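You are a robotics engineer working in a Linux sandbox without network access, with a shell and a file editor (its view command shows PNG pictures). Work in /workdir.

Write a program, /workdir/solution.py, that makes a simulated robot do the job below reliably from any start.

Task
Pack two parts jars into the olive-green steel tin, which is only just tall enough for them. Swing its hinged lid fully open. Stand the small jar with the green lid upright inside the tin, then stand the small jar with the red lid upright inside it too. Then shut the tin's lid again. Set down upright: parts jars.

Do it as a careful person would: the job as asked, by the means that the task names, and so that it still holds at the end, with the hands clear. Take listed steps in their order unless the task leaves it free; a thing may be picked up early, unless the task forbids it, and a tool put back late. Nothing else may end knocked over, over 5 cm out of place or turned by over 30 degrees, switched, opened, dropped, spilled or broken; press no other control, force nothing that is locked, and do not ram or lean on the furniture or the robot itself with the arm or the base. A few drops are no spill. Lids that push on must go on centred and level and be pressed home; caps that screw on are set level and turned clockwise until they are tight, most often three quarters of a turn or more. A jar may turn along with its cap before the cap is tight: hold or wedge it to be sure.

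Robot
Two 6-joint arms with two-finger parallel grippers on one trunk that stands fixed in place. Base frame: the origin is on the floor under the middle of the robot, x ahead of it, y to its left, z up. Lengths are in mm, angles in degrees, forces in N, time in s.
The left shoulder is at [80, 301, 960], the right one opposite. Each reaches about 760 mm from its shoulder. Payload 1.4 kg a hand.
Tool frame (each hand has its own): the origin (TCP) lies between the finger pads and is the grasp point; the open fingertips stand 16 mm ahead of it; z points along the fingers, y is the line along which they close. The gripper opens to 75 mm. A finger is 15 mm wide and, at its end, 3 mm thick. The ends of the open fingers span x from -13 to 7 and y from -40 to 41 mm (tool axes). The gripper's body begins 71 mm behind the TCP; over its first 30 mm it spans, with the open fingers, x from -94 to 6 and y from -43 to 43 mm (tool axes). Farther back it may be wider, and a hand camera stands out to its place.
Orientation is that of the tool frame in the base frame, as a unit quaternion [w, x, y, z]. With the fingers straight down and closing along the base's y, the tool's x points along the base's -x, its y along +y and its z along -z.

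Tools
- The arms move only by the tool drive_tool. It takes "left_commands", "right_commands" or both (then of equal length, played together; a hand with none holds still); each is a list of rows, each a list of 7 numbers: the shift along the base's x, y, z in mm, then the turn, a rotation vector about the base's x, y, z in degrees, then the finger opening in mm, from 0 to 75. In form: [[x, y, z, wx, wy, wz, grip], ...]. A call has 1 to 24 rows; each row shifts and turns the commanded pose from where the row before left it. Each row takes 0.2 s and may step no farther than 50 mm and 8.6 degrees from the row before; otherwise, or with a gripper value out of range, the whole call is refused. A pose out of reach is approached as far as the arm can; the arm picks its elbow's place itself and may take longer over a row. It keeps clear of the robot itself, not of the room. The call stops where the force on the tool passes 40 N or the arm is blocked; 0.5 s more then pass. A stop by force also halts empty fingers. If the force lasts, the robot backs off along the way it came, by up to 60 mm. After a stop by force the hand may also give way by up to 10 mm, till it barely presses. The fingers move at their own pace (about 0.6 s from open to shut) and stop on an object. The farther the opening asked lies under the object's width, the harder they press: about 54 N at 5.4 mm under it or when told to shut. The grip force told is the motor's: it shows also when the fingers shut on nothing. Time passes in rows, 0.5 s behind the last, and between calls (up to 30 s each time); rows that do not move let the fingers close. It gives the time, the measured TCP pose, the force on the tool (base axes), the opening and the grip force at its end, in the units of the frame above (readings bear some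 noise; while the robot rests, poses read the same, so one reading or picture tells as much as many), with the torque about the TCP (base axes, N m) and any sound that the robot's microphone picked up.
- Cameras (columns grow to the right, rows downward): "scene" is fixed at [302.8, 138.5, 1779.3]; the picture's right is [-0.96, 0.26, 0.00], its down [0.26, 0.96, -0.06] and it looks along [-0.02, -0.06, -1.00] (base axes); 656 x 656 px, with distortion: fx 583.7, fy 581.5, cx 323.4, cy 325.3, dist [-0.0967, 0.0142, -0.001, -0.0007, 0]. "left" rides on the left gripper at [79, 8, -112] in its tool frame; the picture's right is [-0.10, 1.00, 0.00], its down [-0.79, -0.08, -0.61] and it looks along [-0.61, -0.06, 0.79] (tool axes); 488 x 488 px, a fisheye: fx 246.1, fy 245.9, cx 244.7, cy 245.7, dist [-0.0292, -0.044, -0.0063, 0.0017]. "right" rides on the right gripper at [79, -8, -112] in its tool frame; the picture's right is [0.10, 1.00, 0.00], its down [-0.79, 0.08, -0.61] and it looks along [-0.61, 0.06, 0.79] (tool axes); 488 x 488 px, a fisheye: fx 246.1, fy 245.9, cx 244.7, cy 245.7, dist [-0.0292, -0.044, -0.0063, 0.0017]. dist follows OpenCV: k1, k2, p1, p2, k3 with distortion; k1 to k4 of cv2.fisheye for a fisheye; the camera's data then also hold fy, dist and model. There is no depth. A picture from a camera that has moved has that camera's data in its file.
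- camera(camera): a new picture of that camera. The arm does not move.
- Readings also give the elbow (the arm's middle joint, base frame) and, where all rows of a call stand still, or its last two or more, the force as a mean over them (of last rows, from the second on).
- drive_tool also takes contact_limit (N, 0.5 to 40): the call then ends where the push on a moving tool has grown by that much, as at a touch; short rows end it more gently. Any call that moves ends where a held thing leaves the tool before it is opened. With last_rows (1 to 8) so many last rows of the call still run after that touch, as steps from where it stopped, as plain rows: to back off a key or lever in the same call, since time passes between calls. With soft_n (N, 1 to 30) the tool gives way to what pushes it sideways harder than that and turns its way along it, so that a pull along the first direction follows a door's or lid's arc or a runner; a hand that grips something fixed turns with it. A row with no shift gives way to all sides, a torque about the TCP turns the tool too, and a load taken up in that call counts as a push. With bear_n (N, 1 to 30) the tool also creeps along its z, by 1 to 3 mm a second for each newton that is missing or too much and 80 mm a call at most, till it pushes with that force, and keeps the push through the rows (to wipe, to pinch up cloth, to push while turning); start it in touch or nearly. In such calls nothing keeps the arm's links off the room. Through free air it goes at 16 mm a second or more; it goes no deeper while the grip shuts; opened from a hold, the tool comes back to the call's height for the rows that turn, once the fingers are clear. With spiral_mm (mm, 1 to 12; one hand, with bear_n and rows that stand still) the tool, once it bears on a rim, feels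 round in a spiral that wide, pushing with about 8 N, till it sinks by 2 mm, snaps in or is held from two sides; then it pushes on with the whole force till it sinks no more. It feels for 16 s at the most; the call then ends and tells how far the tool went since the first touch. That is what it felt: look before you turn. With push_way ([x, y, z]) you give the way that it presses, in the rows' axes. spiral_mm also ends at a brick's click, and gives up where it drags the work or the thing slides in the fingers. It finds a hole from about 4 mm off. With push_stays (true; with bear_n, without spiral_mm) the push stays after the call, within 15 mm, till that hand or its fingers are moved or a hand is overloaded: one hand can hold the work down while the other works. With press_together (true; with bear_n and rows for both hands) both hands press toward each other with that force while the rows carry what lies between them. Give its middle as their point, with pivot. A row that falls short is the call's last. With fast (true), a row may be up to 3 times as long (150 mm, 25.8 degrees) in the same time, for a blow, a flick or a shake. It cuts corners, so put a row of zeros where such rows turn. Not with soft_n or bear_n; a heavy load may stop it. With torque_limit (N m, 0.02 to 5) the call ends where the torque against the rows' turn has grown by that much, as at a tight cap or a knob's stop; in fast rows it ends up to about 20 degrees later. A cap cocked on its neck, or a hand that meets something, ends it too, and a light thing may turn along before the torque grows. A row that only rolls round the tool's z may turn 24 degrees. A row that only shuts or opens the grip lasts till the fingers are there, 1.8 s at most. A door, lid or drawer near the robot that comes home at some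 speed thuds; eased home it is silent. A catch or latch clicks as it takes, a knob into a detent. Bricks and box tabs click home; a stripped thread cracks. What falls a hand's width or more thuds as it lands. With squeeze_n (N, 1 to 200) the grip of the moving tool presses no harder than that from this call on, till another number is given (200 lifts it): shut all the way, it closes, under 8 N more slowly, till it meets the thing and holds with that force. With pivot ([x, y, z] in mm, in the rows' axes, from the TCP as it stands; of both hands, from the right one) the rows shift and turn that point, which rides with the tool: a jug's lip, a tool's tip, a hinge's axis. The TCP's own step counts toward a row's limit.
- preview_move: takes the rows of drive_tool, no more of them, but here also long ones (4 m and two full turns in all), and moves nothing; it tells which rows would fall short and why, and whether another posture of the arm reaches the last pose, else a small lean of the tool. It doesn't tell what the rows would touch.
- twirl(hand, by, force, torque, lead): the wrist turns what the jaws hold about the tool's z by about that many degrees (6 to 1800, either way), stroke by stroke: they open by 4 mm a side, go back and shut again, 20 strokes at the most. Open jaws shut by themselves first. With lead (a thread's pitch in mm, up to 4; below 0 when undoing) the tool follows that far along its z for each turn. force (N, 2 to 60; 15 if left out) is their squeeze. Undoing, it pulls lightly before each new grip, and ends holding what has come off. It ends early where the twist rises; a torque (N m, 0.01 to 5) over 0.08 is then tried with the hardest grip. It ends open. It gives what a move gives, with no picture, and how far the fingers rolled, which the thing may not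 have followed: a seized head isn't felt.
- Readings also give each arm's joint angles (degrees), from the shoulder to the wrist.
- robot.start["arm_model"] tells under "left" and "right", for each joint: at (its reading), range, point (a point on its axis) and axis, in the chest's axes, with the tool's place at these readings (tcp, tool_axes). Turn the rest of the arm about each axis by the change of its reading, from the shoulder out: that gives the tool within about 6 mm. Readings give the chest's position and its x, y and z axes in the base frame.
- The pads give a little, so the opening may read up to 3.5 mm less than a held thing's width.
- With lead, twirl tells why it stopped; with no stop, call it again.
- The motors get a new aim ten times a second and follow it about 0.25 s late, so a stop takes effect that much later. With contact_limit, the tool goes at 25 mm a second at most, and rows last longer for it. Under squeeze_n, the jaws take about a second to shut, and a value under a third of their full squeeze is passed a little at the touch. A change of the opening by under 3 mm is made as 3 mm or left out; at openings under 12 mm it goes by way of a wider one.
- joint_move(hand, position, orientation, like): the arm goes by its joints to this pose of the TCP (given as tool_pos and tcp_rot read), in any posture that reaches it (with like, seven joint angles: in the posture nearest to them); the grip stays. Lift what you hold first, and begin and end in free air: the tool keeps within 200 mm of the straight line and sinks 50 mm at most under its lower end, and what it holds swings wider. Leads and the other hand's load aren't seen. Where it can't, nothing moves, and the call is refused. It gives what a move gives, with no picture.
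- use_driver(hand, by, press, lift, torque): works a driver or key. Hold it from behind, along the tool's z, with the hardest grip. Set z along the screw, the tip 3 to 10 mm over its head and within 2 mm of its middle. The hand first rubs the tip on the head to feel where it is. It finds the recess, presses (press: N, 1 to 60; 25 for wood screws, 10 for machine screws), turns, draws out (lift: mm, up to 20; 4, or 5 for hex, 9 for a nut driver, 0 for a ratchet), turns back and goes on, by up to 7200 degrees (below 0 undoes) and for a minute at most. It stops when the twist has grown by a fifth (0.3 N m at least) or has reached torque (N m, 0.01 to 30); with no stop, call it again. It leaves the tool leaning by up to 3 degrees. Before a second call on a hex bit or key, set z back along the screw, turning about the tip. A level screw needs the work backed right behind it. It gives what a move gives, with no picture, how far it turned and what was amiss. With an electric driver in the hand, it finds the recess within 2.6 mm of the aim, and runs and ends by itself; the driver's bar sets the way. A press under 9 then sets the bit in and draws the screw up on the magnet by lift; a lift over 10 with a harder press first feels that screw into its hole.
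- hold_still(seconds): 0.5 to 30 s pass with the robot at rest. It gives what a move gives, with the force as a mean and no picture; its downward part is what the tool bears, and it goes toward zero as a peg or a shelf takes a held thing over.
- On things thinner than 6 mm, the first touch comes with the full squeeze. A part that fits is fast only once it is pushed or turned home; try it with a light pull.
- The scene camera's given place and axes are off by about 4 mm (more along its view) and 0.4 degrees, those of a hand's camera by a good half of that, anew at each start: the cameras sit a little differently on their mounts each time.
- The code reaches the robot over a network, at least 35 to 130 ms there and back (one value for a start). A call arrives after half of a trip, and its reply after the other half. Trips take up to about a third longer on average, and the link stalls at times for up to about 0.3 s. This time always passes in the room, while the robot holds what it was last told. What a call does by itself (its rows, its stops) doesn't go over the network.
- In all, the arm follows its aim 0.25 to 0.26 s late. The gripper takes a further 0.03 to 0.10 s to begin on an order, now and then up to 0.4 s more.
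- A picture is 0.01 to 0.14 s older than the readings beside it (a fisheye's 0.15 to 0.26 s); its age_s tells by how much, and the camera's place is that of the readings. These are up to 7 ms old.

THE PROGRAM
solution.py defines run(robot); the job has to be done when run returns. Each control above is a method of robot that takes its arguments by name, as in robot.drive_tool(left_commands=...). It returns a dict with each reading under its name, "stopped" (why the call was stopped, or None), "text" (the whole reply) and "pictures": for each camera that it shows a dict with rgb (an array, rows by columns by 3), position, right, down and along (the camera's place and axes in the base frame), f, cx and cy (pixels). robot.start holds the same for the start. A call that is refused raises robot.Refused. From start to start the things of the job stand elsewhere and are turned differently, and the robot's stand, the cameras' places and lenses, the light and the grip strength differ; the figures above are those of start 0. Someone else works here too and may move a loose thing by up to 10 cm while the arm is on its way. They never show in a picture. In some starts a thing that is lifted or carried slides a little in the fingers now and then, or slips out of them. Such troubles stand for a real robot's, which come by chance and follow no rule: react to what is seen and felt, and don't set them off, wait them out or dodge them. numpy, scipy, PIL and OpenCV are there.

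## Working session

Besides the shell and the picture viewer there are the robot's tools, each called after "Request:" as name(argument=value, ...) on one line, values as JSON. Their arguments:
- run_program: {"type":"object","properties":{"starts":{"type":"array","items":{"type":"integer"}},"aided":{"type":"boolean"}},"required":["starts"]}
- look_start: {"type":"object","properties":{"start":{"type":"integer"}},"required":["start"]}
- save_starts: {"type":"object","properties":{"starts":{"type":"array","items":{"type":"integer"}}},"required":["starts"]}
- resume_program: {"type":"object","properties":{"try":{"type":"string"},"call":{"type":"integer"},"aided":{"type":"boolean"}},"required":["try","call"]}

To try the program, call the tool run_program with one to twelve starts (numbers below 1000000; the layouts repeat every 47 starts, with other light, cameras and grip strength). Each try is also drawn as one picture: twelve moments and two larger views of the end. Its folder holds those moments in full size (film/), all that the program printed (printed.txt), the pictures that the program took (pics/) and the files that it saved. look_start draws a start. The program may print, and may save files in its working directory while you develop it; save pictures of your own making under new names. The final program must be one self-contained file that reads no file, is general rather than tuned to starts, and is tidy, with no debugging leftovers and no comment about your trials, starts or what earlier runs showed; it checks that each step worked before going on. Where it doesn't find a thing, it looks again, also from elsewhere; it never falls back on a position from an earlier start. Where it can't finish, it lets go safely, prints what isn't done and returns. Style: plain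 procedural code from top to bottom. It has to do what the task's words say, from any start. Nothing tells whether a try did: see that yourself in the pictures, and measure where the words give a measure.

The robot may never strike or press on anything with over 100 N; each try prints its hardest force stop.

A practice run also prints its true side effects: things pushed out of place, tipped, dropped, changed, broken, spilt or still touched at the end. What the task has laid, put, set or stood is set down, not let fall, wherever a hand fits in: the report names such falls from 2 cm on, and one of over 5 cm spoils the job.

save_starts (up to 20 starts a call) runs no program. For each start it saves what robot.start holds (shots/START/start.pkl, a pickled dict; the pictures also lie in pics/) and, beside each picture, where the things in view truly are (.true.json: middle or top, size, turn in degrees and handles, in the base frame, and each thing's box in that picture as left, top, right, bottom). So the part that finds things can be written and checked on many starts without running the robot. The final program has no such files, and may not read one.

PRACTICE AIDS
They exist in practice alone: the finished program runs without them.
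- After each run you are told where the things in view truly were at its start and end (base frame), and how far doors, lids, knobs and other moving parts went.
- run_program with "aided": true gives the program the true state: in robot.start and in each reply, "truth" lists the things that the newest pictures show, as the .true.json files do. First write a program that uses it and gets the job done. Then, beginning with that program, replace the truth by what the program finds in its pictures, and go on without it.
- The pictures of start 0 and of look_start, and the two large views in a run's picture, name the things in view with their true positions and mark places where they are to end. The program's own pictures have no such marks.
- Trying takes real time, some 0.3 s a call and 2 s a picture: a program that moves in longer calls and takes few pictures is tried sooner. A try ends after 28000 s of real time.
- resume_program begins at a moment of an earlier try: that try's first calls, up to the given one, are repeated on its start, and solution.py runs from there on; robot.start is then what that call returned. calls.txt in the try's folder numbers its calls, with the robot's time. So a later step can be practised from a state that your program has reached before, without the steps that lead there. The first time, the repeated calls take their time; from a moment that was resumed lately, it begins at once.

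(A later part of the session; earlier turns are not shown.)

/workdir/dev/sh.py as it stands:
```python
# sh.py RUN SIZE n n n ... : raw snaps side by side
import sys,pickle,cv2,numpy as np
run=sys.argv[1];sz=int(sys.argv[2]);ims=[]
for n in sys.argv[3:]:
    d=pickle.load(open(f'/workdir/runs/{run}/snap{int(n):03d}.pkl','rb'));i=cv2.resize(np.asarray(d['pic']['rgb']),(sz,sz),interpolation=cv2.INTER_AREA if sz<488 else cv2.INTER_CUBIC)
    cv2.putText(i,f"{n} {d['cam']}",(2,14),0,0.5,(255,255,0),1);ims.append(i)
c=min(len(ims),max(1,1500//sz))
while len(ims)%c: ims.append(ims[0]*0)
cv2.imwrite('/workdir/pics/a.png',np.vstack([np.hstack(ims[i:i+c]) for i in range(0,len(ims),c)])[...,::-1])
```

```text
truly, parts that move: battery tin lid turns from 0 (shut) to 100 (open) degrees: -0 at the start, -0 to 98.3 on the way, -0 at the end; soldering temperature dial turns from -125 (shut) to 125 (open) degrees: -125 at the start, -125 to -125 on the way, -125 at the end; brass wool slides from 0 (shut) to 7 (open) mm: -0 at the start, -0 to -0 on the way, -0 at the end; radio pitch stick turns from -25 (shut) to 25 (open) degrees: -0 at the start, -0 to -0 on the way, 0 at the end; radio roll gimbal turns from -25 (shut) to 25 (open) degrees: 0 at the start, 0 to 0 on the way, 0 at the end; radio power button slides from 0 (shut) to 2 (open) mm: -0 at the start, -0 to -0 on the way, -0 at the end; radio yaw gimbal turns from -25 (shut) to 25 (open) degrees: 0 at the start, 0 to 0 on the way, 0 at the end; radio throttle stick turns from -25 (shut) to 25 (open) degrees: -25 at the start, -25 to -25 on the way, -25 at the end
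Done: both jars stand in the tin and its lid is shut.

start 30: the program ran to its end; ended at 166 s after 85 calls; force stops 0; side effects: none; picture: runs/012_start30/film.png
truly, at the start (base frame, mm): battery tin lid middle [460.0, -81.0, 814.0], turned to -0.0 degrees (shut 0.0, open 100.0); M5 parts jar middle [530.0, -191.0, 777.0], turned -45.0 degrees; M3 parts jar middle [289.0, 49.0, 777.0], turned -45.0 degrees; red jar lid middle [289.0, 49.0, 802.0], turned -45.0 degrees; steel battery tin middle [455.0, -83.0, 781.0], turned 105.0 degrees; green jar lid middle [530.0, -191.0, 802.0], turned -45.0 degrees; radio throttle stick middle [536.0, 262.0, 811.0], turned to -25.0 degrees (shut -25.0, open 25.0); blue jar lid middle [622.0, -255.0, 802.0], turned -45.0 degrees; parts dish middle [447.0, 309.0, 762.0], turned -45.0 degrees; circuit board middle [385.0, 357.0, 756.0], turned -53.0 degrees; radio yaw gimbal middle [544.0, 270.0, 788.0], turned to 0.0 degrees (shut -25.0, open 25.0); radio power button middle [574.0, 235.0, 792.0], slid to -0.0 (shut 0.0, open 2.0); M2 parts jar middle [622.0, -255.0, 777.0], turned -45.0 degrees; radio pitch stick middle [609.0, 205.0, 814.0], turned to -0.0 degrees (shut -25.0, open 25.0); radio controller middle [579.0, 240.0, 774.0], turned -45.0 degrees; radio roll gimbal middle [609.0, 205.0, 788.0], turned to 0.0 degrees (shut -25.0, open 25.0)
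truly, at the end (base frame, mm): battery tin lid middle [455.0, -80.0, 814.0], turned to -0.0 degrees (shut 0.0, open 100.0); circuit board middle [332.0, 410.0, 756.0], turned -39.0 degrees; soldering iron middle [348.0, 589.0, 790.0], turned 45.0 degrees; circuit board middle [385.0, 357.0, 756.0], turned -53.0 degrees; solder wire tube middle [419.0, 501.0, 757.0], turned 25.0 degrees; iron stand middle [339.0, 580.0, 775.0], turned -45.0 degrees; soldering iron cord middle [178.0, 612.0, 756.0]; nail brush middle [484.0, 463.0, 767.0], turned 35.0 degrees; parts dish middle [447.0, 309.0, 762.0], turned -45.0 degrees; insulating tape middle [537.0, 396.0, 759.0], turned -45.0 degrees; radio throttle stick middle [536.0, 262.0, 811.0], turned to -25.0 degrees (shut -25.0, open 25.0); radio yaw gimbal middle [544.0, 270.0, 788.0], turned to 0.0 degrees (shut -25.0, open 25.0); radio power button middle [574.0, 235.0, 792.0], slid to -0.0 (shut 0.0, open 2.0); radio controller middle [579.0, 240.0, 774.0], turned -45.0 degrees; broken propeller piece middle [630.0, 410.0, 753.0], turned -15.0 degrees
truly, parts that move: battery tin lid turns from 0 (shut) to 100 (open) degrees: -0 at the start, -0 to 100 on the way, -0 at the end; radio throttle stick turns from -25 (shut) to 25 (open) degrees: -25 at the start, -25 to -25 on the way, -25 at the end; radio yaw gimbal turns from -25 (shut) to 25 (open) degrees: 0 at the start, 0 to 0 on the way, 0 at the end; radio power button slides from 0 (shut) to 2 (open) mm: -0 at the start, -0 to -0 on the way, -0 at the end; radio pitch stick turns from -25 (shut) to 25 (open) degrees: -0 at the start, -0 to -0 on the way, -0 at the end; radio roll gimbal turns from -25 (shut) to 25 (open) degrees: 0 at the start, 0 to 0 on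 the way, 0 at the end; brass wool slides from 0 (shut) to 7 (open) mm: -0 at the start, -0 to -0 on the way, -0 at the end
Done: both jars stand in the tin and its lid is shut.

start 31: the program ran to its end; ended at 143 s after 85 calls; force stops 0; side effects: none; picture: runs/012_start31/film.png
truly, at the start (base frame, mm): battery tin lid middle [529.0, -178.0, 814.0], turned to -0.0 degrees (shut 0.0, open 100.0); M5 parts jar middle [672.0, -304.0, 777.0], turned -45.0 degrees; M3 parts jar middle [431.0, -64.0, 777.0], turned -45.0 degrees; red jar lid middle [431.0, -64.0, 802.0], turned -45.0 degrees; steel battery tin middle [530.0, -184.0, 781.0], turned -163.0 degrees; radio throttle stick middle [536.0, 191.0, 811.0], turned to -25.0 degrees (shut -25.0, open 25.0); parts dish middle [448.0, 238.0, 762.0], turned -45.0 degrees; circuit board middle [385.0, 286.0, 756.0], turned -53.0 degrees; radio yaw gimbal middle [544.0, 199.0, 788.0], turned to 0.0 degrees (shut -25.0, open 25.0); radio power button middle [574.0, 164.0, 792.0], slid to -0.0 (shut 0.0, open 2.0); circuit board middle [332.0, 339.0, 756.0], turned -39.0 degrees; radio controller middle [579.0, 169.0, 774.0], turned -45.0 degrees; radio pitch stick middle [610.0, 134.0, 814.0], turned to -0.0 degrees (shut -25.0, open 25.0); radio roll gimbal middle [610.0, 134.0, 788.0], turned to 0.0 degrees (shut -25.0, open 25.0); green jar lid middle [672.0, -304.0, 802.0], turned -45.0 degrees
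truly, at the end (base frame, mm): battery tin lid middle [527.0, -185.0, 814.0], turned to -0.0 degrees (shut 0.0, open 100.0); M3 parts jar middle [497.0, -182.0, 779.0], turned -58.0 degrees; soldering iron middle [348.0, 518.0, 790.0], turned 45.0 degrees; iron stand middle [339.0, 509.0, 775.0], turned -45.0 degrees; circuit board middle [332.0, 339.0, 756.0], turned -39.0 degrees; soldering iron cord middle [178.0, 541.0, 756.0]; soldering station switch middle [340.0, 649.0, 833.0], turned to -20.0 degrees (shut -20.0, open 20.0); solder wire tube middle [420.0, 431.0, 757.0], turned 25.0 degrees; circuit board middle [385.0, 286.0, 756.0], turned -53.0 degrees; soldering temperature dial middle [307.0, 692.0, 828.0], turned to -125.0 degrees (shut -125.0, open 125.0); nail brush middle [484.0, 392.0, 767.0], turned 35.0 degrees; brass wool middle [477.0, 527.0, 769.0], slid to -0.0 (shut 0.0, open 7.0); brass wool tip cleaner middle [477.0, 527.0, 761.0], turned -45.0 degrees; soldering station middle [339.0, 693.0, 785.0], turned -45.0 degrees; parts dish middle [448.0, 238.0, 762.0], turned -45.0 degrees; insulating tape middle [537.0, 325.0, 759.0], turned -45.0 degrees
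truly, parts that move: battery tin lid turns from 0 (shut) to 100 (open) degrees: -0 at the start, -0 to 99.8 on the way, -0 at the end; radio throttle stick turns from -25 (shut) to 25 (open) degrees: -25 at the start, -25 to -25 on the way, -25 at the end; radio yaw gimbal turns from -25 (shut) to 25 (open) degrees: 0 at the start, 0 to 0 on the way, 0 at the end; radio power button slides from 0 (shut) to 2 (open) mm: -0 at the start, -0 to -0 on the way, -0 at the end; radio pitch stick turns from -25 (shut) to 25 (open) degrees: -0 at the start, -0 to -0 on the way, -0 at the end; radio roll gimbal turns from -25 (shut) to 25 (open) degrees: 0 at the start, 0 to 0 on the way, 0 at the end; soldering station switch turns from -20 (shut) to 20 (open) degrees: -20 at the start, -20 to -20 on the way, -20 at the end; soldering temperature dial turns from -125 (shut) to 125 (open) degrees: -125 at the start, -125 to -125 on the way, -125 at the end
Done: both jars stand in the tin and its lid is shut.

start 32: the program ran to its end; ended at 205 s after 109 calls; force stops 0; side effects: spare nut1 tipped; spare nut3 tipped; picture: runs/012_start32/film.png
truly, at the start (base frame, mm): battery tin lid middle [388.0, 53.0, 814.0], turned to -0.0 degrees (shut 0.0, open 100.0); M5 parts jar middle [526.0, -87.0, 777.0], turned -45.0 degrees; M3 parts jar middle [286.0, 153.0, 777.0], turned -45.0 degrees; red jar lid middle [286.0, 153.0, 802.0], turned -45.0 degrees; steel battery tin middle [384.0, 57.0, 781.0], turned 44.0 degrees; circuit board middle [385.0, 357.0, 756.0], turned -53.0 degrees; green jar lid middle [526.0, -87.0, 802.0], turned -45.0 degrees; parts dish middle [447.0, 309.0, 762.0], turned -45.0 degrees; radio throttle stick middle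 [536.0, 262.0, 811.0], turned to -25.0 degrees (shut -25.0, open 25.0); circuit board middle [332.0, 410.0, 756.0], turned -39.0 degrees; radio yaw gimbal middle [544.0, 270.0, 788.0], turned to 0.0 degrees (shut -25.0, open 25.0); radio arm switch middle [559.0, 302.0, 803.0], turned to -20.0 degrees (shut -20.0, open 20.0); radio power button middle [574.0, 235.0, 792.0], slid to -0.0 (shut 0.0, open 2.0); radio controller middle [579.0, 240.0, 774.0], turned -45.0 degrees; radio pitch stick middle [609.0, 205.0, 814.0], turned to -0.0 degrees (shut -25.0, open 25.0); radio roll gimbal middle [609.0, 205.0, 788.0], turned to 0.0 degrees (shut -25.0, open 25.0)
truly, at the end (base frame, mm): battery tin lid middle [388.0, 54.0, 814.0], turned to -0.0 degrees (shut 0.0, open 100.0); circuit board middle [332.0, 410.0, 756.0], turned -39.0 degrees; soldering iron middle [348.0, 589.0, 790.0], turned 45.0 degrees; circuit board middle [385.0, 357.0, 756.0], turned -53.0 degrees; solder wire tube middle [419.0, 501.0, 757.0], turned 25.0 degrees; iron stand middle [339.0, 580.0, 775.0], turned -45.0 degrees; nail brush middle [484.0, 463.0, 767.0], turned 35.0 degrees; soldering iron cord middle [178.0, 612.0, 756.0]; parts dish middle [447.0, 309.0, 762.0], turned -45.0 degrees; brass wool middle [477.0, 598.0, 769.0], slid to -0.0 (shut 0.0, open 7.0); brass wool tip cleaner middle [477.0, 598.0, 761.0], turned -45.0 degrees; insulating tape middle [537.0, 396.0, 759.0], turned -45.0 degrees; soldering temperature dial middle [307.0, 762.0, 828.0], turned to -125.0 degrees (shut -125.0, open 125.0); radio throttle stick middle [536.0, 262.0, 811.0], turned to -25.0 degrees (shut -25.0, open 25.0); radio arm switch middle [559.0, 302.0, 803.0], turned to -20.0 degrees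 (shut -20.0, open 20.0); radio yaw gimbal middle [544.0, 270.0, 788.0], turned to 0.0 degrees (shut -25.0, open 25.0)
truly, parts that move: battery tin lid turns from 0 (shut) to 100 (open) degrees: -0 at the start, -0 to 99.5 on the way, -0 at the end; radio throttle stick turns from -25 (shut) to 25 (open) degrees: -25 at the start, -25 to -25 on the way, -25 at the end; radio yaw gimbal turns from -25 (shut) to 25 (open) degrees: 0 at the start, 0 to 0 on the way, 0 at the end; radio arm switch turns from -20 (shut) to 20 (open) degrees: -20 at the start, -20 to -20 on the way, -20 at the end; radio power button slides from 0 (shut) to 2 (open) mm: -0 at the start, -0 to -0 on the way, -0 at the end; radio pitch stick turns from -25 (shut) to 25 (open) degrees: -0 at the start, -0 to -0 on the way, -0 at the end; radio roll gimbal turns from -25 (shut) to 25 (open) degrees: 0 at the start, 0 to 0 on the way, 0 at the end; soldering station switch turns from -20 (shut) to 20 (open) degrees: -20 at the start, -20 to -20 on the way, -20 at the end
Done: both jars stand in the tin and its lid is shut.

start 34: the program ran to its end; ended at 257 s after 129 calls; force stops 0; side effects: none; picture: runs/012_start34/film.png
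truly, at the start (base frame, mm): battery tin lid middle [513.0, 81.0, 814.0], turned to -0.0 degrees (shut 0.0, open 100.0); M5 parts jar middle [603.0, -94.0, 777.0], turned -45.0 degrees; M3 parts jar middle [363.0, 147.0, 777.0], turned -45.0 degrees; red jar lid middle [363.0, 147.0, 802.0], turned -45.0 degrees; steel battery tin middle [518.0, 82.0, 781.0], turned -84.0 degrees; circuit board middle [456.0, 357.0, 756.0], turned -53.0 degrees; parts dish middle [518.0, 309.0, 762.0], turned -45.0 degrees; circuit board middle [403.0, 410.0, 756.0], turned -39.0 degrees; radio throttle stick middle [607.0, 262.0, 811.0], turned to -25.0 degrees (shut -25.0, open 25.0); radio yaw gimbal middle [615.0, 270.0, 788.0], turned to 0.0 degrees (shut -25.0, open 25.0); green jar lid middle [603.0, -94.0, 802.0], turned -45.0 degrees; radio power button middle [645.0, 235.0, 792.0], slid to -0.0 (shut 0.0, open 2.0); radio controller middle [649.0, 240.0, 774.0], turned -45.0 degrees; radio pitch stick middle [680.0, 205.0, 814.0], turned to -0.0 degrees (shut -25.0, open 25.0); radio roll gimbal middle [680.0, 205.0, 788.0], turned to 0.0 degrees (shut -25.0, open 25.0)
truly, at the end (base frame, mm): battery tin lid middle [516.0, 80.0, 814.0], turned to -0.0 degrees (shut 0.0, open 100.0); steel battery tin top [521.0, 81.0, 752.0], turned -82.0 degrees; circuit board middle [403.0, 410.0, 756.0], turned -39.0 degrees; soldering iron middle [419.0, 589.0, 790.0], turned 45.0 degrees; soldering iron cord middle [249.0, 612.0, 756.0]; iron stand middle [410.0, 580.0, 775.0], turned -45.0 degrees; circuit board middle [456.0, 357.0, 756.0], turned -53.0 degrees; solder wire tube middle [490.0, 501.0, 757.0], turned 25.0 degrees; nail brush middle [555.0, 463.0, 767.0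], turned 35.0 degrees; parts dish middle [518.0, 309.0, 762.0], turned -45.0 degrees; brass wool tip cleaner middle [548.0, 598.0, 761.0], turned -45.0 degrees; insulating tape middle [608.0, 396.0, 759.0], turned -45.0 degrees; radio throttle stick middle [607.0, 262.0, 811.0], turned to -25.0 degrees (shut -25.0, open 25.0); radio yaw gimbal middle [615.0, 270.0, 788.0], turned to 0.0 degrees (shut -25.0, open 25.0)
truly, parts that move: battery tin lid turns from 0 (shut) to 100 (open) degrees: -0 at the start, -0 to 98.9 on the way, -0 at the end; radio throttle stick turns from -25 (shut) to 25 (open) degrees: -25 at the start, -25 to -25 on the way, -25 at the end; radio yaw gimbal turns from -25 (shut) to 25 (open) degrees: 0 at the start, 0 to 0 on the way, 0 at the end; radio power button slides from 0 (shut) to 2 (open) mm: -0 at the start, -0 to -0 on the way, -0 at the end; radio pitch stick turns from -25 (shut) to 25 (open) degrees: -0 at the start, -0 to -0 on the way, -0 at the end; radio roll gimbal turns from -25 (shut) to 25 (open) degrees: 0 at the start, 0 to 0 on the way, 0 at the end; soldering station switch turns from -20 (shut) to 20 (open) degrees: -20 at the start, -20 to -20 on the way, -20 at the end; soldering temperature dial turns from -125 (shut) to 125 (open) degrees: -125 at the start, -125 to -125 on the way, -125 at the end
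Done: both jars stand in the tin and its lid is shut.

start 35: the program ran to its end; ended at 265 s after 150 calls; force stops 0; side effects: none; picture: runs/012_start35/film.png
truly, at the start (base frame, mm): battery tin lid middle [545.0, -97.0, 814.0], turned to -0.0 degrees (shut 0.0, open 100.0); M5 parts jar middle [624.0, -185.0, 777.0], turned -45.0 degrees; M3 parts jar middle [383.0, 55.0, 777.0], turned -45.0 degrees; red jar lid middle [383.0, 55.0, 802.0], turned -45.0 degrees; steel battery tin middle [542.0, -102.0, 781.0], turned 143.0 degrees; green jar lid middle [624.0, -185.0, 802.0], turned -45.0 degrees; radio throttle stick middle [536.0, 262.0, 811.0], turned to -25.0 degrees (shut -25.0, open 25.0); parts dish middle [447.0, 309.0, 762.0], turned -45.0 degrees; circuit board middle [385.0, 357.0, 756.0], turned -53.0 degrees; radio yaw gimbal middle [544.0, 270.0, 788.0], turned to 0.0 degrees (shut -25.0, open 25.0); radio power button middle [574.0, 235.0, 792.0], slid to -0.0 (shut 0.0, open 2.0); radio pitch stick middle [609.0, 205.0, 814.0], turned to -0.0 degrees (shut -25.0, open 25.0); radio controller middle [579.0, 240.0, 774.0], turned -45.0 degrees; circuit board middle [332.0, 410.0, 756.0], turned -39.0 degrees; radio roll gimbal middle [609.0, 205.0, 788.0], turned to 0.0 degrees (shut -25.0, open 25.0)
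truly, at the end (base frame, mm): battery tin lid middle [541.0, -100.0, 814.0], turned to -0.0 degrees (shut 0.0, open 100.0); M3 parts jar middle [516.0, -78.0, 779.0], turned -31.0 degrees; soldering iron middle [348.0, 589.0, 790.0], turned 45.0 degrees; circuit board middle [332.0, 410.0, 756.0], turned -39.0 degrees; iron stand middle [339.0, 580.0, 775.0], turned -45.0 degrees; circuit board middle [385.0, 357.0, 756.0], turned -53.0 degrees; solder wire tube middle [419.0, 501.0, 757.0], turned 25.0 degrees; soldering iron cord middle [178.0, 612.0, 756.0]; nail brush middle [484.0, 463.0, 767.0], turned 35.0 degrees; parts dish middle [447.0, 309.0, 762.0], turned -45.0 degrees; brass wool middle [477.0, 598.0, 769.0], slid to -0.0 (shut 0.0, open 7.0); soldering temperature dial middle [307.0, 762.0, 828.0], turned to -125.0 degrees (shut -125.0, open 125.0); brass wool tip cleaner middle [477.0, 598.0, 761.0], turned -45.0 degrees; insulating tape middle [537.0, 396.0, 759.0], turned -45.0 degrees; radio throttle stick middle [536.0, 262.0, 811.0], turned to -25.0 degrees (shut -25.0, open 25.0); soldering station middle [339.0, 764.0, 785.0], turned -45.0 degrees
truly, parts that move: battery tin lid turns from 0 (shut) to 100 (open) degrees: -0 at the start, -0 to 100 on the way, -0 at the end; radio throttle stick turns from -25 (shut) to 25 (open) degrees: -25 at the start, -25 to -25 on the way, -25 at the end; radio yaw gimbal turns from -25 (shut) to 25 (open) degrees: 0 at the start, 0 to 0 on the way, 0 at the end; radio power button slides from 0 (shut) to 2 (open) mm: -0 at the start, -0 to -0 on the way, -0 at the end; radio pitch stick turns from -25 (shut) to 25 (open) degrees: -0 at the start, -0 to -0 on the way, -0 at the end; radio roll gimbal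 turns from -25 (shut) to 25 (open) degrees: 0 at the start, 0 to 0 on the way, 0 at the end; brass wool slides from 0 (shut) to 7 (open) mm: -0 at the start, -0 to -0 on the way, -0 at the end; soldering temperature dial turns from -125 (shut) to 125 (open) degrees: -125 at the start, -125 to -125 on the way, -125 at the end
Done: both jars stand in the tin and its lid is shut.

start 36: the program ran to its end; ended at 141 s after 85 calls; force stops 0; side effects: none; picture: runs/012_start36/film.png
truly, at the start (base frame, mm): battery tin lid middle [373.0, 165.0, 814.0], turned to -0.0 degrees (shut 0.0, open 100.0); M5 parts jar middle [449.0, -11.0, 777.0], turned -45.0 degrees; M3 parts jar middle [209.0, 230.0, 777.0], turned -45.0 degrees; red jar lid middle [209.0, 230.0, 802.0], turned -45.0 degrees; green jar lid middle [449.0, -11.0, 802.0], turned -45.0 degrees; steel battery tin middle [375.0, 170.0, 781.0], turned -22.0 degrees; circuit board middle [350.0, 392.0, 756.0], turned -53.0 degrees; parts dish middle [412.0, 344.0, 762.0], turned -45.0 degrees; radio throttle stick middle [501.0, 297.0, 811.0], turned to -25.0 degrees (shut -25.0, open 25.0); circuit board middle [297.0, 445.0, 756.0], turned -39.0 degrees; radio yaw gimbal middle [509.0, 305.0, 788.0], turned to 0.0 degrees (shut -25.0, open 25.0); radio arm switch middle [524.0, 337.0, 803.0], turned to -20.0 degrees (shut -20.0, open 20.0); radio power button middle [539.0, 270.0, 792.0], slid to -0.0 (shut 0.0, open 2.0); blue jar lid middle [541.0, -74.0, 802.0], turned -45.0 degrees; radio controller middle [543.0, 275.0, 774.0], turned -45.0 degrees; radio pitch stick middle [574.0, 240.0, 814.0], turned to -0.0 degrees (shut -25.0, open 25.0)
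truly, at the end (base frame, mm): battery tin lid middle [375.0, 167.0, 814.0], turned to -0.0 degrees (shut 0.0, open 100.0); circuit board middle [297.0, 445.0, 756.0], turned -39.0 degrees; circuit board middle [350.0, 392.0, 756.0], turned -53.0 degrees; soldering iron middle [313.0, 624.0, 790.0], turned 45.0 degrees; solder wire tube middle [384.0, 537.0, 757.0], turned 25.0 degrees; iron stand middle [304.0, 615.0, 775.0], turned -45.0 degrees; parts dish middle [412.0, 344.0, 762.0], turned -45.0 degrees; nail brush middle [449.0, 499.0, 767.0], turned 35.0 degrees; radio throttle stick middle [501.0, 297.0, 811.0], turned to -25.0 degrees (shut -25.0, open 25.0); soldering iron cord middle [143.0, 647.0, 756.0]; insulating tape middle [502.0, 431.0, 759.0], turned -45.0 degrees; radio arm switch middle [524.0, 337.0, 803.0], turned to -20.0 degrees (shut -20.0, open 20.0); brass wool middle [442.0, 633.0, 769.0], slid to -0.0 (shut 0.0, open 7.0); radio yaw gimbal middle [509.0, 305.0, 788.0], turned to 0.0 degrees (shut -25.0, open 25.0); brass wool tip cleaner middle [442.0, 633.0, 761.0], turned -45.0 degrees; steel battery tin middle [377.0, 172.0, 781.0], turned -21.0 degrees
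truly, parts that move: battery tin lid turns from 0 (shut) to 100 (open) degrees: -0 at the start, -0 to 100 on the way, -0 at the end; radio throttle stick turns from -25 (shut) to 25 (open) degrees: -25 at the start, -25 to -25 on the way, -25 at the end; radio yaw gimbal turns from -25 (shut) to 25 (open) degrees: 0 at the start, 0 to 0 on the way, 0 at the end; radio arm switch turns from -20 (shut) to 20 (open) degrees: -20 at the start, -20 to -20 on the way, -20 at the end; radio power button slides from 0 (shut) to 2 (open) mm: -0 at the start, -0 to -0 on the way, -0 at the end; radio pitch stick turns from -25 (shut) to 25 (open) degrees: -0 at the start, -0 to -0 on the way, -0 at the end; brass wool slides from 0 (shut) to 7 (open) mm: -0 at the start, -0 to -0 on the way, -0 at the end; radio roll gimbal turns from -25 (shut) to 25 (open) degrees: 0 at the start, 0 to 0 on the way, 0 at the end
Done: both jars stand in the tin and its lid is shut.

start 37: the program ran to its end; ended at 200 s after 107 calls; force stops 0; side effects: none; picture: runs/012_start37/film.png
truly, at the start (base frame, mm): battery tin lid middle [467.0, -12.0, 814.0], turned to -0.0 degrees (shut 0.0, open 100.0); M5 parts jar middle [673.0, -48.0, 777.0], turned -45.0 degrees; M3 parts jar middle [433.0, 193.0, 777.0], turned -45.0 degrees; red jar lid middle [433.0, 193.0, 802.0], turned -45.0 degrees; steel battery tin middle [467.0, -17.0, 781.0], turned 179.0 degrees; parts dish middle [483.0, 345.0, 762.0], turned -45.0 degrees; circuit board middle [421.0, 393.0, 756.0], turned -53.0 degrees; radio throttle stick middle [571.0, 297.0, 811.0], turned to -25.0 degrees (shut -25.0, open 25.0); circuit board middle [368.0, 446.0, 756.0], turned -39.0 degrees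; radio yaw gimbal middle [580.0, 306.0, 788.0], turned to 0.0 degrees (shut -25.0, open 25.0); green jar lid middle [673.0, -48.0, 802.0], turned -45.0 degrees; radio power button middle [609.0, 270.0, 792.0], slid to -0.0 (shut 0.0, open 2.0)
truly, at the end (base frame, mm): battery tin lid middle [467.0, -10.0, 814.0], turned to -0.0 degrees (shut 0.0, open 100.0); M5 parts jar middle [502.0, -3.0, 779.0], turned -121.0 degrees; steel battery tin top [467.0, -16.0, 752.0], turned 179.0 degrees; M3 parts jar middle [441.0, -12.0, 779.0], turned 68.0 degrees; circuit board middle [368.0, 446.0, 756.0], turned -39.0 degrees; circuit board middle [421.0, 393.0, 756.0], turned -53.0 degrees; soldering iron middle [384.0, 624.0, 790.0], turned 45.0 degrees; solder wire tube middle [455.0, 537.0, 757.0], turned 25.0 degrees; iron stand middle [375.0, 615.0, 775.0], turned -45.0 degrees; soldering iron cord middle [213.0, 647.0, 756.0]; parts dish middle [483.0, 345.0, 762.0], turned -45.0 degrees; nail brush middle [520.0, 499.0, 767.0], turned 35.0 degrees; radio throttle stick middle [571.0, 297.0, 811.0], turned to -25.0 degrees (shut -25.0, open 25.0); insulating tape middle [573.0, 432.0, 759.0], turned -45.0 degrees; radio arm switch middle [594.0, 337.0, 803.0], turned to -20.0 degrees (shut -20.0, open 20.0); brass wool middle [512.0, 633.0, 769.0], slid to -0.0 (shut 0.0, open 7.0)
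truly, parts that move: battery tin lid turns from 0 (shut) to 100 (open) degrees: -0 at the start, -0 to 99.2 on the way, -0 at the end; radio throttle stick turns from -25 (shut) to 25 (open) degrees: -25 at the start, -25 to -25 on the way, -25 at the end; radio yaw gimbal turns from -25 (shut) to 25 (open) degrees: 0 at the start, 0 to 0 on the way, 0 at the end; radio power button slides from 0 (shut) to 2 (open) mm: -0 at the start, -0 to -0 on the way, -0 at the end; soldering station switch turns from -20 (shut) to 20 (open) degrees: -20 at the start, -20 to -20 on the way, -20 at the end; brass wool slides from 0 (shut) to 7 (open) mm: -0 at the start, -0 to -0 on the way, -0 at the end; radio pitch stick turns from -25 (shut) to 25 (open) degrees: -0 at the start, -0 to -0 on the way, -0 at the end; radio roll gimbal turns from -25 (shut) to 25 (open) degrees: 0 at the start, 0 to 0 on the way, 0 at the end
Done: both jars stand in the tin and its lid is shut.

start 38: the program ran to its end; ended at 181 s after 106 calls; force stops 0; side effects: none; picture: runs/012_start38/film.png
truly, at the start (base frame, mm): battery tin lid middle [492.0, 89.0, 814.0], turned to -0.0 degrees (shut 0.0, open 100.0); M5 parts jar middle [564.0, -54.0, 777.0], turned -45.0 degrees; M3 parts jar middle [323.0, 186.0, 777.0], turned -45.0 degrees; red jar lid middle [323.0, 186.0, 802.0], turned -45.0 degrees; steel battery tin middle [488.0, 92.0, 781.0], turned 52.0 degrees; circuit board middle [456.0, 357.0, 756.0], turned -53.0 degrees; green jar lid middle [564.0, -54.0, 802.0], turned -45.0 degrees; circuit board middle [403.0, 410.0, 756.0], turned -39.0 degrees; parts dish middle [518.0, 309.0, 762.0], turned -45.0 degrees; radio yaw gimbal middle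 [615.0, 270.0, 788.0], turned to 0.0 degrees (shut -25.0, open 25.0); radio power button middle [645.0, 235.0, 792.0], slid to -0.0 (shut 0.0, open 2.0); radio controller middle [649.0, 240.0, 774.0], turned -45.0 degrees; blue jar lid middle [656.0, -118.0, 802.0], turned -45.0 degrees; radio pitch stick middle [680.0, 205.0, 814.0], turned to -0.0 degrees (shut -25.0, open 25.0); solder wire tube middle [490.0, 501.0, 757.0], turned 25.0 degrees
truly, at the end (base frame, mm): battery tin lid middle [488.0, 91.0, 814.0], turned to -0.0 degrees (shut 0.0, open 100.0); circuit board middle [403.0, 410.0, 756.0], turned -39.0 degrees; soldering iron middle [419.0, 589.0, 790.0], turned 45.0 degrees; soldering iron cord middle [249.0, 612.0, 756.0]; iron stand middle [410.0, 580.0, 775.0], turned -45.0 degrees; circuit board middle [456.0, 357.0, 756.0], turned -53.0 degrees; solder wire tube middle [490.0, 501.0, 757.0], turned 25.0 degrees; nail brush middle [555.0, 463.0, 767.0], turned 35.0 degrees; parts dish middle [518.0, 309.0, 762.0], turned -45.0 degrees; soldering temperature dial middle [377.0, 762.0, 828.0], turned to -125.0 degrees (shut -125.0, open 125.0); brass wool middle [548.0, 598.0, 769.0], slid to -0.0 (shut 0.0, open 7.0); brass wool tip cleaner middle [548.0, 598.0, 761.0], turned -45.0 degrees; soldering station middle [410.0, 764.0, 785.0], turned -45.0 degrees; insulating tape middle [608.0, 396.0, 759.0], turned -45.0 degrees
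truly, parts that move: battery tin lid turns from 0 (shut) to 100 (open) degrees: -0 at the start, -0 to 100 on the way, -0 at the end; radio yaw gimbal turns from -25 (shut) to 25 (open) degrees: 0 at the start, 0 to 0 on the way, 0 at the end; radio power button slides from 0 (shut) to 2 (open) mm: -0 at the start, -0 to -0 on the way, -0 at the end; radio pitch stick turns from -25 (shut) to 25 (open) degrees: -0 at the start, -0 to -0 on the way, -0 at the end; soldering station switch turns from -20 (shut) to 20 (open) degrees: -20 at the start, -20 to -20 on the way, -20 at the end; soldering temperature dial turns from -125 (shut) to 125 (open) degrees: -125 at the start, -125 to -125 on the way, -125 at the end; brass wool slides from 0 (shut) to 7 (open) mm: -0 at the start, -0 to -0 on the way, -0 at the end; radio roll gimbal turns from -25 (shut) to 25 (open) degrees: 0 at the start, 0 to 0 on the way, 0 at the end
Done: both jars stand in the tin and its lid is shut.
```

```bash
cd /workdir; python3 dev/brief.py runs/012_*; grep -v TRUTH runs/012_start32/log.txt | cut -c1-200 | head -80
```

```text
012_start25 . . S pin@76 led@81 . . S pin@122 led@130 . . S pin@181 led@183 . . S [NOTE transfer green right 0.66 in_tin 40.00] gri44.9@227 low44.9@246 . . S [NOTE transfer red left 1.57 in_tin 25.00] gri44.5@290 low44.5@307 . S pin@336 led@343 [HEARD heard: thud] . S pin@371 led@375 . S END 386.7 cpu 42.83
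012_start27 . S pin@46 led@51 . S pin@75 led@86 . S [NOTE transfer green right 0.93 in_tin 50.00] gri44.4@113 . S low44.4@141 . S [NOTE transfer red right 0.75 in_tin 35.00] gri44.9@166 low!!44.9@173 low44.6@194 . S pin@224 [HEARD heard: thud] led@234 . S pin@259 led@263 . S END 272.3 cpu 36.26
012_start28 . S pin@24 led@34 . S [NOTE transfer green right 3.25 in_tin 60.00] gri43.3@58 tin?0.96/0.28@66.3 . S low43.3@88 . S [NOTE transfer red left 0.19 in_tin 25.00] gri43.7@117 low43.7@131 . S pin@156 led@165 [HEARD heard: thud] . S END 174.9 cpu 9.15
012_start29 . S pin@24 led@35 . S [NOTE transfer green left 1.50 in_tin 55.00] gri44.7@63 tin?0.98/0.25@69.6 . S low44.7@87 . S [NOTE transfer red left 0.09 in_tin 15.00] gri44.7@116 low44.7@131 . S pin@161 led@168 [HEARD heard: thud] . S END 178.4 cpu 11.35
012_start30 . S pin@26 led@36 . S [NOTE transfer green right 0.29 in_tin 15.00] gri44.4@62 low44.0@78 . S [NOTE transfer red right 0.09 in_tin 15.00] gri44.7@105 low44.5@118 . S pin@146 [HEARD heard: thud] led@155 . S END 166.3 cpu 15.46
012_start31 . S pin@23 led@32 . S [NOTE transfer green right 0.66 in_tin 45.00] gri44.7@52 jar?0.78@58.1 low44.7@67 . S [NOTE transfer red right 0.06 in_tin 20.00] gri43.5@90 low43.5@100 . S pin@124 led@134 . S END 142.4 cpu 8.72
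012_start32 . S pin@24 led@32 . . S [NOTE transfer green right 0.29 in_tin 15.00] gri42.6@68 . . S jar?0.78@102.9 low42.6@110 . . S [NOTE transfer red left 1.51 in_tin -15.00] gri44.9@146 low44.9@159 . S pin@189 [HEARD heard: thud] led@196 . S END 205.2 cpu 13.04
012_start34 . S pin@52 led@57 . S pin@84 led@97 . S [NOTE transfer green right 0.81 in_tin 40.00] gri43.4@122 low43.4@139 . S [NOTE transfer red left 0.09 in_tin 15.00] gri43.5@166 low43.4@179 . S pin@204 [HEARD heard: thud] led@215 . S pin@241 led@247 . S END 256.9 cpu 60.35
012_start35 . S pin@30 led@34 . S pin@61 led@65 . S pin@95 led@104 . S [NOTE transfer green right 1.02 in_tin 35.00] gri44.4@132 low43.0@145 . S [NOTE transfer red right 0.17 in_tin 20.00] gri44.4@175 low44.4@185 . S pin@215 led@223 [HEARD heard: thud] . S pin@249 led@253 . S END 264.9 cpu 21.18
012_start36 . S pin@21 led@30 . S [NOTE transfer green left 0.29 in_tin 15.00] gri43.6@57 low43.6@70 . S [NOTE transfer red left 0.61 in_tin -5.00] gri44.9@90 low44.9@101 . S pin@124 [HEARD heard: thud] led@133 . S END 140.6 cpu 10.10
012_start37 . S . S pin@39 led@49 . S [NOTE transfer green right 1.28 in_tin 50.00] gri44.6@77 tin?0.98/0.28@83.5 . S tin?0.90/0.30@99.0 low44.6@111 . S [NOTE transfer red left 0.09 in_tin 15.00] gri43.6@138 low43.6@153 . S pin@179 led@190 [HEARD heard: thud] . S END 199.7 cpu 16.43
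012_start38 . S pin@24 led@34 . S pin@59 led@63 . S [NOTE transfer green right 0.38 in_tin 25.00] gri43.8@87 low43.8@100 . S [NOTE transfer red left 0.09 in_tin 15.00] gri44.7@123 low44.4@136 . S pin@163 [HEARD heard: thud] led@172 . S END 180.9 cpu 10.83
   0.0 travel left 1.00 79.80 79.75 79.75 [[ 287. 190. 1012.] [ 307. 313. 1015.] [ 268. 429. 1017.] [ 260. 440. 1017.]]
   3.2 travel right 1.00 76.02 76.02 79.75 [[ 284. -61. 1014.] [ 343. -257. 1020.] [ 274. -426. 1018.] [ 260. -440. 1017.]]
   7.5 SNAP 1 scene call 3
   7.5 survey () ([378.9 53.4] 43.68 0.30) {green:[521.4 -91.2 808. ] red:[278.5 150.6 808. ] blue:[ 615.1 -154.7 808. ]}
   7.5 tin place 3.14
   7.5 travel left 1.00 79.70 56.75 56.75 [[ 275. 432. 1015.] [ 396. 278. 976.] [ 399. 49. 908.] [ 390. 23. 899.]]
  15.8 SNAP 2 left call 5
  15.8 locate_tin 1.00 0.86 [ 6.6 -12.7 5.2] [-2. -1.2 -1.7] 0.37
  15.8 calibrate left [ 0.2 0.5 0.6 1.1 0.7 -1.3]
  18.6 SNAP 3 left call 8
  18.6 locate_tin 0.99 0.83 [-1. 0.1 -0. ] [-0.1 0.2 0.1] 0.53
  24.5 pinch True 5.90 [-2.3 1.1 -2.9]
  29.1 SNAP 4 left call 13
  29.1 locate_tin 0.99 0.75 [-0.1 5. 7.2] [ 0.3 -0.7 0.6] 84.37
  32.6 led True 5.90 [ 2.1 -0.6 2.1]
  36.4 SNAP 5 left call 17
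  36.4 locate_tin 0.89 0.87 [ 1.3 1.5 -0.3] [ 0.1 -0.3 -0.2] 97.96
  36.4 travel left 1.00 41.77 41.77 79.75 [[ 281. 165. 940.] [ 315. 295. 968.] [ 270. 428. 1011.] [ 260. 440. 1017.]]
  40.1 SNAP 6 scene call 19
  40.1 travel left 1.00 79.80 79.75 79.75 [[ 259. 445. 1016.] [ 219. 487. 1016.] [ 169. 519. 1017.] [ 163. 522. 1017.]]
  43.1 travel right 1.00 79.77 79.75 79.75 [[ 256. -447. 1018.] [ 217. -488. 1018.] [ 169. -519. 1017.] [ 163. -522. 1017.]]
  45.6 SNAP 7 scene call 22
  45.6 travel left 1.00 79.77 79.75 79.75 [[ 182. 518. 1018.] [ 320. 396. 1019.] [ 346. 193. 1024.] [ 339. 170. 1025.]]
  50.1 SNAP 8 left call 24
  50.1 survey () ([380.3 52.7] 43.25 97.97) {green:[521.4 -91.2 808. ] blue:[ 615.3 -154.6 808. ] red:[283.2 149. 808. ]}
  50.1 travel left 1.00 79.78 79.75 79.75 [[ 342. 186. 1025.] [ 335. 324. 1020.] [ 270. 431. 1017.] [ 260. 440. 1017.]]
  53.7 NOTE transfer green right 0.29 in_tin 15.00
  53.7 travel right 1.00 79.78 41.05 42.04 [[ 188. -526. 1014.] [ 419. -425. 967.] [ 509. -123. 873.] [ 502. -84. 861.]]
  61.0 SNAP 9 right call 28
  61.0 locate_jar green 1.00 1.00 [ 9. 15.2 0.5] [ 2. -0.8 -0. ]
  62.8 SNAP 10 right call 30
  62.8 locate_jar green 1.00 1.00 [-1.5 0.1 -2.4] [ 1.6 -2.5 0. ]
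  68.0 grip True 42.60 57.10 [-0.7 0.4 -2. ]
  69.6 travel right 1.00 17.92 17.92 20.03 [[500. -88. 920.] [443. -38. 962.] [359. -2. 937.] [355. 18. 880.]]
  73.5 SNAP 11 right call 37
  73.5 locate_jar green 0.86 1.00 [-0.7 0.6 5.4] [ 1.3 -2.8 -0. ]
  73.5 locate_tin 0.92 0.51 [-0.2 28.2 6.9] [ 3.3 -1.2 -1.7] 100.03
  73.5 travel right 1.00 21.22 21.22 79.75 [[ 365. -2. 900.] [ 385. -286. 996.] [ 341. -383. 1026.] [ 260. -440. 1017.]]
  79.3 SNAP 12 scene call 39
  79.3 travel left 1.00 79.79 79.75 79.75 [[ 257. 447. 1017.] [ 217. 488. 1017.] [ 169. 519. 1017.] [ 163. 522. 1017.]]
  82.2 travel right 1.00 79.71 79.71 79.75 [[ 256. -445. 1016.] [ 217. -487. 1016.] [ 169. -519. 1017.] [ 163. -522. 1017.]]
  84.6 SNAP 13 scene call 42
  84.6 travel left 1.00 79.81 79.75 79.75 [[ 185. 517. 1017.] [ 321. 394. 1019.] [ 346. 193. 1024.] [ 339. 170. 1025.]]
  89.2 SNAP 14 left call 44
  89.2 survey () ([379.1 53.3] 43.59 99.74) {blue:[ 615.3 -154.6 808. ] red:[282.9 148.4 808. ]}
  89.2 travel left 1.00 79.79 79.75 79.75 [[ 344. 183. 1024.] [ 337. 323. 1019.] [ 270. 431. 1017.] [ 260. 440. 1017.]]
  92.7 release 1.01
  92.7 travel right 1.00 79.79 18.00 18.00 [[ 206. -501. 1052.] [ 423. -370. 1047.] [ 416. 30. 922.] [ 404. 66. 873.]]
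 100.9 SNAP 15 right call 48
 100.9 locate_jar green 1.00 1.00 [ 0.3 -0.1 0.1] [-0.1 0.1 0. ]
 100.9 locate_tin 0.92 0.65 [ 1.3 29.9 4.6] [ 3.9 -2.1 -1.8] 97.43
 100.9 calibrate right [-0.5 0.1 0.8 2.5 -0.8 -2.3]
 100.9 release 1.00
 100.9 travel right 1.00 10.59 10.59 17.99 [[401. 49. 867.] [401. 62. 870.] [401. 75. 873.] [401. 76. 873.]]
 102.9 SNAP 16 right call 50
 102.9 locate_jar green 0.78 1.00 [ 0.4 0.7 -0.8] [-0.2 0. 0. ]
 102.9 locate_tin 1.00 0.60 [-0.5 1.5 -0. ] [ 1.1 1.2 -0.6] 98.02
 102.9 release 0.76
 110.2 lowered True 42.60 [-0.9 0.1 -4. ] (0.20 0.90 1.70)
 115.5 SNAP 17 right call 59
 115.5 locate_jar green 1.00 1.00 [-0.1 0.8 1. ] [-0.6 -0.1 -0. ]
 115.5 travel right 1.00 20.56 20.56 79.75 [[ 420. 43. 887.] [ 449. -255. 979.] [ 283. -433. 1017.] [ 260. -440. 1017.]]
 122.3 SNAP 18 scene call 62
 122.3 travel left 1.00 79.79 79.75 79.75 [[ 258. 446. 1019.] [ 218. 488. 1018.] [ 169. 519. 1017.] [ 163. 522. 1017.]]
 125.4 travel right 1.00 79.69 79.69 79.75 [[ 257. -445. 1019.] [ 218. -487. 1018.] [ 169. -519. 1017.] [ 163. -522. 1017.]]
 127.8 SNAP 19 scene call 65
 127.8 travel left 1.00 79.81 79.75 79.75 [[ 185. 517. 1018.] [ 321. 394. 1020.] [ 346. 193. 1024.] [ 339. 170. 1025.]]
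 132.3 SNAP 20 left call 67
 132.3 survey () ([379.2 54.2] 43.17 101.90) {green:[407.6 76.7 808. ] blue:[ 615.3 -154.6 808. ] red:[283. 148.6 808. ]}
 132.3 travel left 1.00 79.78 79.75 79.75 [[ 341. 181. 1024.] [ 336. 322. 1019.] [ 270. 431. 1017.] [ 260. 440. 1017.]]
 135.8 NOTE transfer red left 1.51 in_tin -15.00
 135.8 travel left 1.00 79.78 22.79 22.79 [[ 272. 428. 1009.] [ 320. 293. 935.] [ 290. 172. 870.] [ 283. 162. 863.]]
 139.7 SNAP 21 left call 70
 139.7 locate_jar red 1.00 1.00 [-5.8 3.4 0.3] [-0. -0.1 0. ]
 141.4 SNAP 22 left call 72
 141.4 locate_jar red 1.00 1.00 [0.2 0.3 0.6] [-0.2 0.1 -0. ]
 146.8 grip True 44.90 58.90 [-0.2 0.6 -0.3]
 148.4 travel left 1.00 22.43 18.25 18.25 [[ 284. 197. 938.] [ 293. 94. 1063.] [ 335. 9. 984.] [ 358. 24. 882.]]
 153.3 SNAP 23 left call 79
 153.3 locate_jar red 1.00 1.00 [ 1.9 -0.9 -0.7] [-0.6 0.1 0. ]
```

View /workdir/runs/012_start32/film.png

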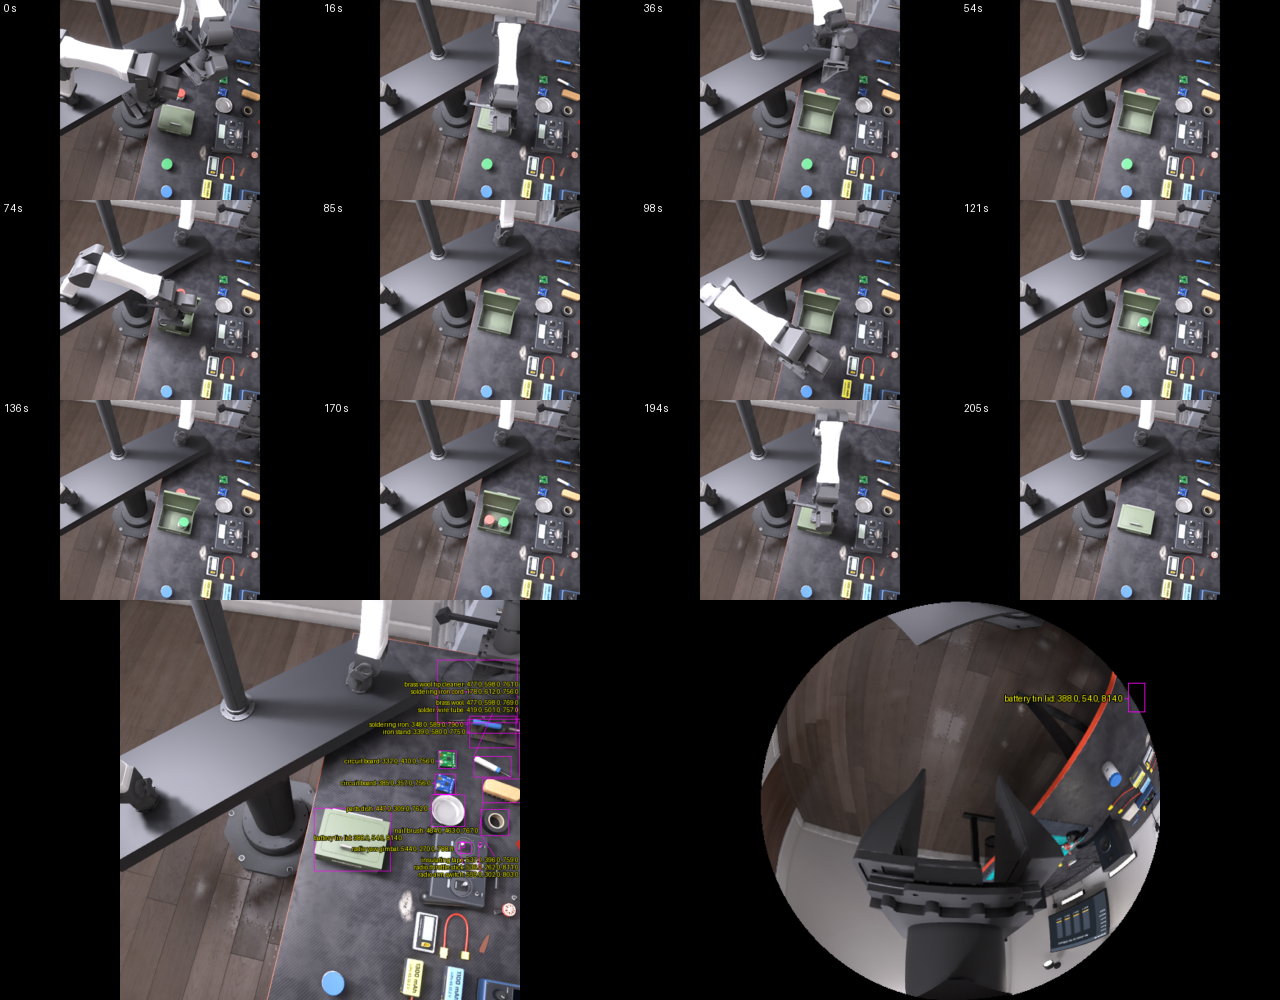

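```bash
cd /workdir; grep -l -i "nut" -r shots/*/pics/*.true.json runs/*/ 2>/dev/null | head; python3 - <<'E'
import json,glob,collections
c=collections.Counter()
for f in glob.glob('shots/*/**/*.true.json',recursive=True):
    t=json.load(open(f));t=t.get('things',t) if isinstance(t,dict) else t
    for x in t:
        c[x['name']]+=1
        if 'nut' in x['name']: print(f,x)
print(c)
E
ls runs/012_start32 runs/012_start32/film; grep -v TRUTH runs/012_start32/log.txt | cut -c1-200 | sed -n '80,120p'
```

```text
runs/003_start33/film/00_0s.png
runs/003_start33/snap004.pkl
runs/003_start33/snap001.pkl
runs/003_start33/snap006.pkl
runs/003_start33/snap003.pkl
runs/003_start33/snap005.pkl
runs/003_start33/snap007.pkl
runs/003_start33/snap012.pkl
runs/003_start33/snap011.pkl
runs/003_start33/snap002.pkl
Counter({'circuit board': 219, 'battery tin lid': 120, 'M5 parts jar': 120, 'M3 parts jar': 120, 'steel battery tin': 120, 'red jar lid': 117, 'parts dish': 111, 'green jar lid': 108, 'radio yaw gimbal': 105, 'radio controller': 87, 'radio throttle stick': 87, 'radio pitch stick': 81, 'radio power button': 81, 'radio roll gimbal': 75, 'blue jar lid': 45, 'radio arm switch': 30, 'M2 parts jar': 21, 'solder wire tube': 21, 'nail brush': 18, 'battery checker': 15, 'insulating tape': 12, 'soldering iron cord': 9, 'soldering iron': 9, 'iron stand': 9, 'yellow battery': 3, 'charge lead plug': 3, 'blue battery': 3, 'yellow battery red lead': 3, 'yellow battery black lead': 3, 'radio beeper switch': 3, 'soldering temperature dial': 3, 'brass wool': 3, 'brass wool tip cleaner': 3})
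runs/012_start32:
calls.txt
film
film.png
log.txt
pics
printed.txt
snap001.pkl
snap002.pkl
snap003.pkl
snap004.pkl
snap005.pkl
snap006.pkl
snap007.pkl
snap008.pkl
snap009.pkl
snap010.pkl
snap011.pkl
snap012.pkl
snap013.pkl
snap014.pkl
snap015.pkl
snap016.pkl
snap017.pkl
snap018.pkl
snap019.pkl
snap020.pkl
snap021.pkl
snap022.pkl
snap023.pkl
snap024.pkl
snap025.pkl
snap026.pkl
snap027.pkl
snap028.pkl
snap029.pkl
solution.py

runs/012_start32/film:
00_0s.png
01_16s.png
02_36s.png
03_54s.png
04_74s.png
05_85s.png
06_98s.png
07_121s.png
08_136s.png
09_170s.png
10_194s.png
11_205s.png
 153.3 locate_jar red 1.00 1.00 [ 1.9 -0.9 -0.7] [-0.6 0.1 0. ]
 153.3 locate_tin 1.00 0.69 [-0.6 -0. 1.2] [-0.2 0. 0.2] 99.76
 153.3 calibrate left [ 0.2 0.5 0.6 1. 0.8 -1.2]
 153.3 release 0.36
 159.4 lowered True 44.90 [ 0.6 -0.2 -3. ] (-0.50 0.90 3.00)
 164.7 SNAP 24 left call 87
 164.7 locate_jar red 1.00 1.00 [ 1.4 -0.9 0.2] [ 0.4 -0.2 -0. ]
 164.7 travel left 1.00 22.01 22.01 79.75 [[ 351. 10. 908.] [ 408. 215. 1060.] [ 285. 423. 1047.] [ 260. 440. 1017.]]
 170.4 travel right 1.00 79.75 79.75 79.75 [[ 169. -519. 1017.] [ 217. -488. 1017.] [ 257. -446. 1017.] [ 260. -440. 1017.]]
 172.9 SNAP 25 scene call 90
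 172.9 survey () ([379.1 53.2] 43.54 99.81) {green:[407.6 76.7 808. ] red:[361.7 26.4 808. ] blue:[ 615.3 -154.6 808. ]}
 172.9 travel left 1.00 79.74 41.15 41.15 [[ 271. 428. 1013.] [ 318. 295. 968.] [ 284. 164. 939.] [ 275. 152. 936.]]
 177.2 SNAP 26 left call 92
 177.2 locate_tin 0.91 0.89 [-1.6 4.3 7.1] [ 0.2 -1. -0.1] 98.47
 177.2 calibrate left [ 0.1 0.4 1.3 1.1 0.8 -1.4]
 181.1 SNAP 27 left call 96
 181.1 locate_tin 0.89 0.85 [-0.5 0.1 -1. ] [-0. 0.2 0.4] 98.23
 189.3 pinch True 5.60 [-0.9 -0.4 3.4]
 194.0 HEARD heard: thud
 196.4 led True 5.60 [-1.2 -1. 1.1]
 200.3 SNAP 28 left call 107
 200.3 locate_tin 1.00 0.85 [ 2.9 -3.8 -1.2] [-0.4 0.2 -0.6] 0.36
 200.3 travel left 1.00 38.12 38.12 79.75 [[ 393. 51. 901.] [ 393. 276. 971.] [ 277. 430. 1014.] [ 260. 440. 1017.]]
 205.2 SNAP 29 scene call 109
 205.2 survey () ([378.3 53.9] 43.68 0.16) {green:[406.8 77.5 808. ] red:[361.1 27.1 808. ] blue:[ 615.3 -154.6 808. ]}
 205.2 END cpu 13.04
```

```bash
cd /workdir; sed -n '33,42p;74,82p' runs/012_start32/calls.txt | cut -c1-250; ls runs/012_start32/pics | head; grep -a -o -i "spare[a-z0-9 _]*" -r shots/0 shots/32 | sort | uniq -c | head; python3 dev/sh.py 012_start32 488 22 23 24
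```

```text
33 66.6 s drive_tool
34 68.0 s drive_tool
35 69.6 s drive_tool
36 73.5 s drive_tool
37 73.7 s camera
38 79.3 s drive_tool
39 79.4 s camera
40 82.2 s drive_tool
41 84.6 s drive_tool
42 84.7 s camera
74 144.1 s drive_tool
75 145.1 s drive_tool
76 146.8 s drive_tool
77 148.4 s drive_tool
78 153.3 s drive_tool
79 153.4 s camera
80 154.7 s drive_tool
81 156.3 s drive_tool
82 157.8 s drive_tool
000_left.json
000_left.png
000_right.json
000_right.png
000_scene.json
000_scene.png
004_scene.json
004_scene.png
007_left.json
007_left.png
```

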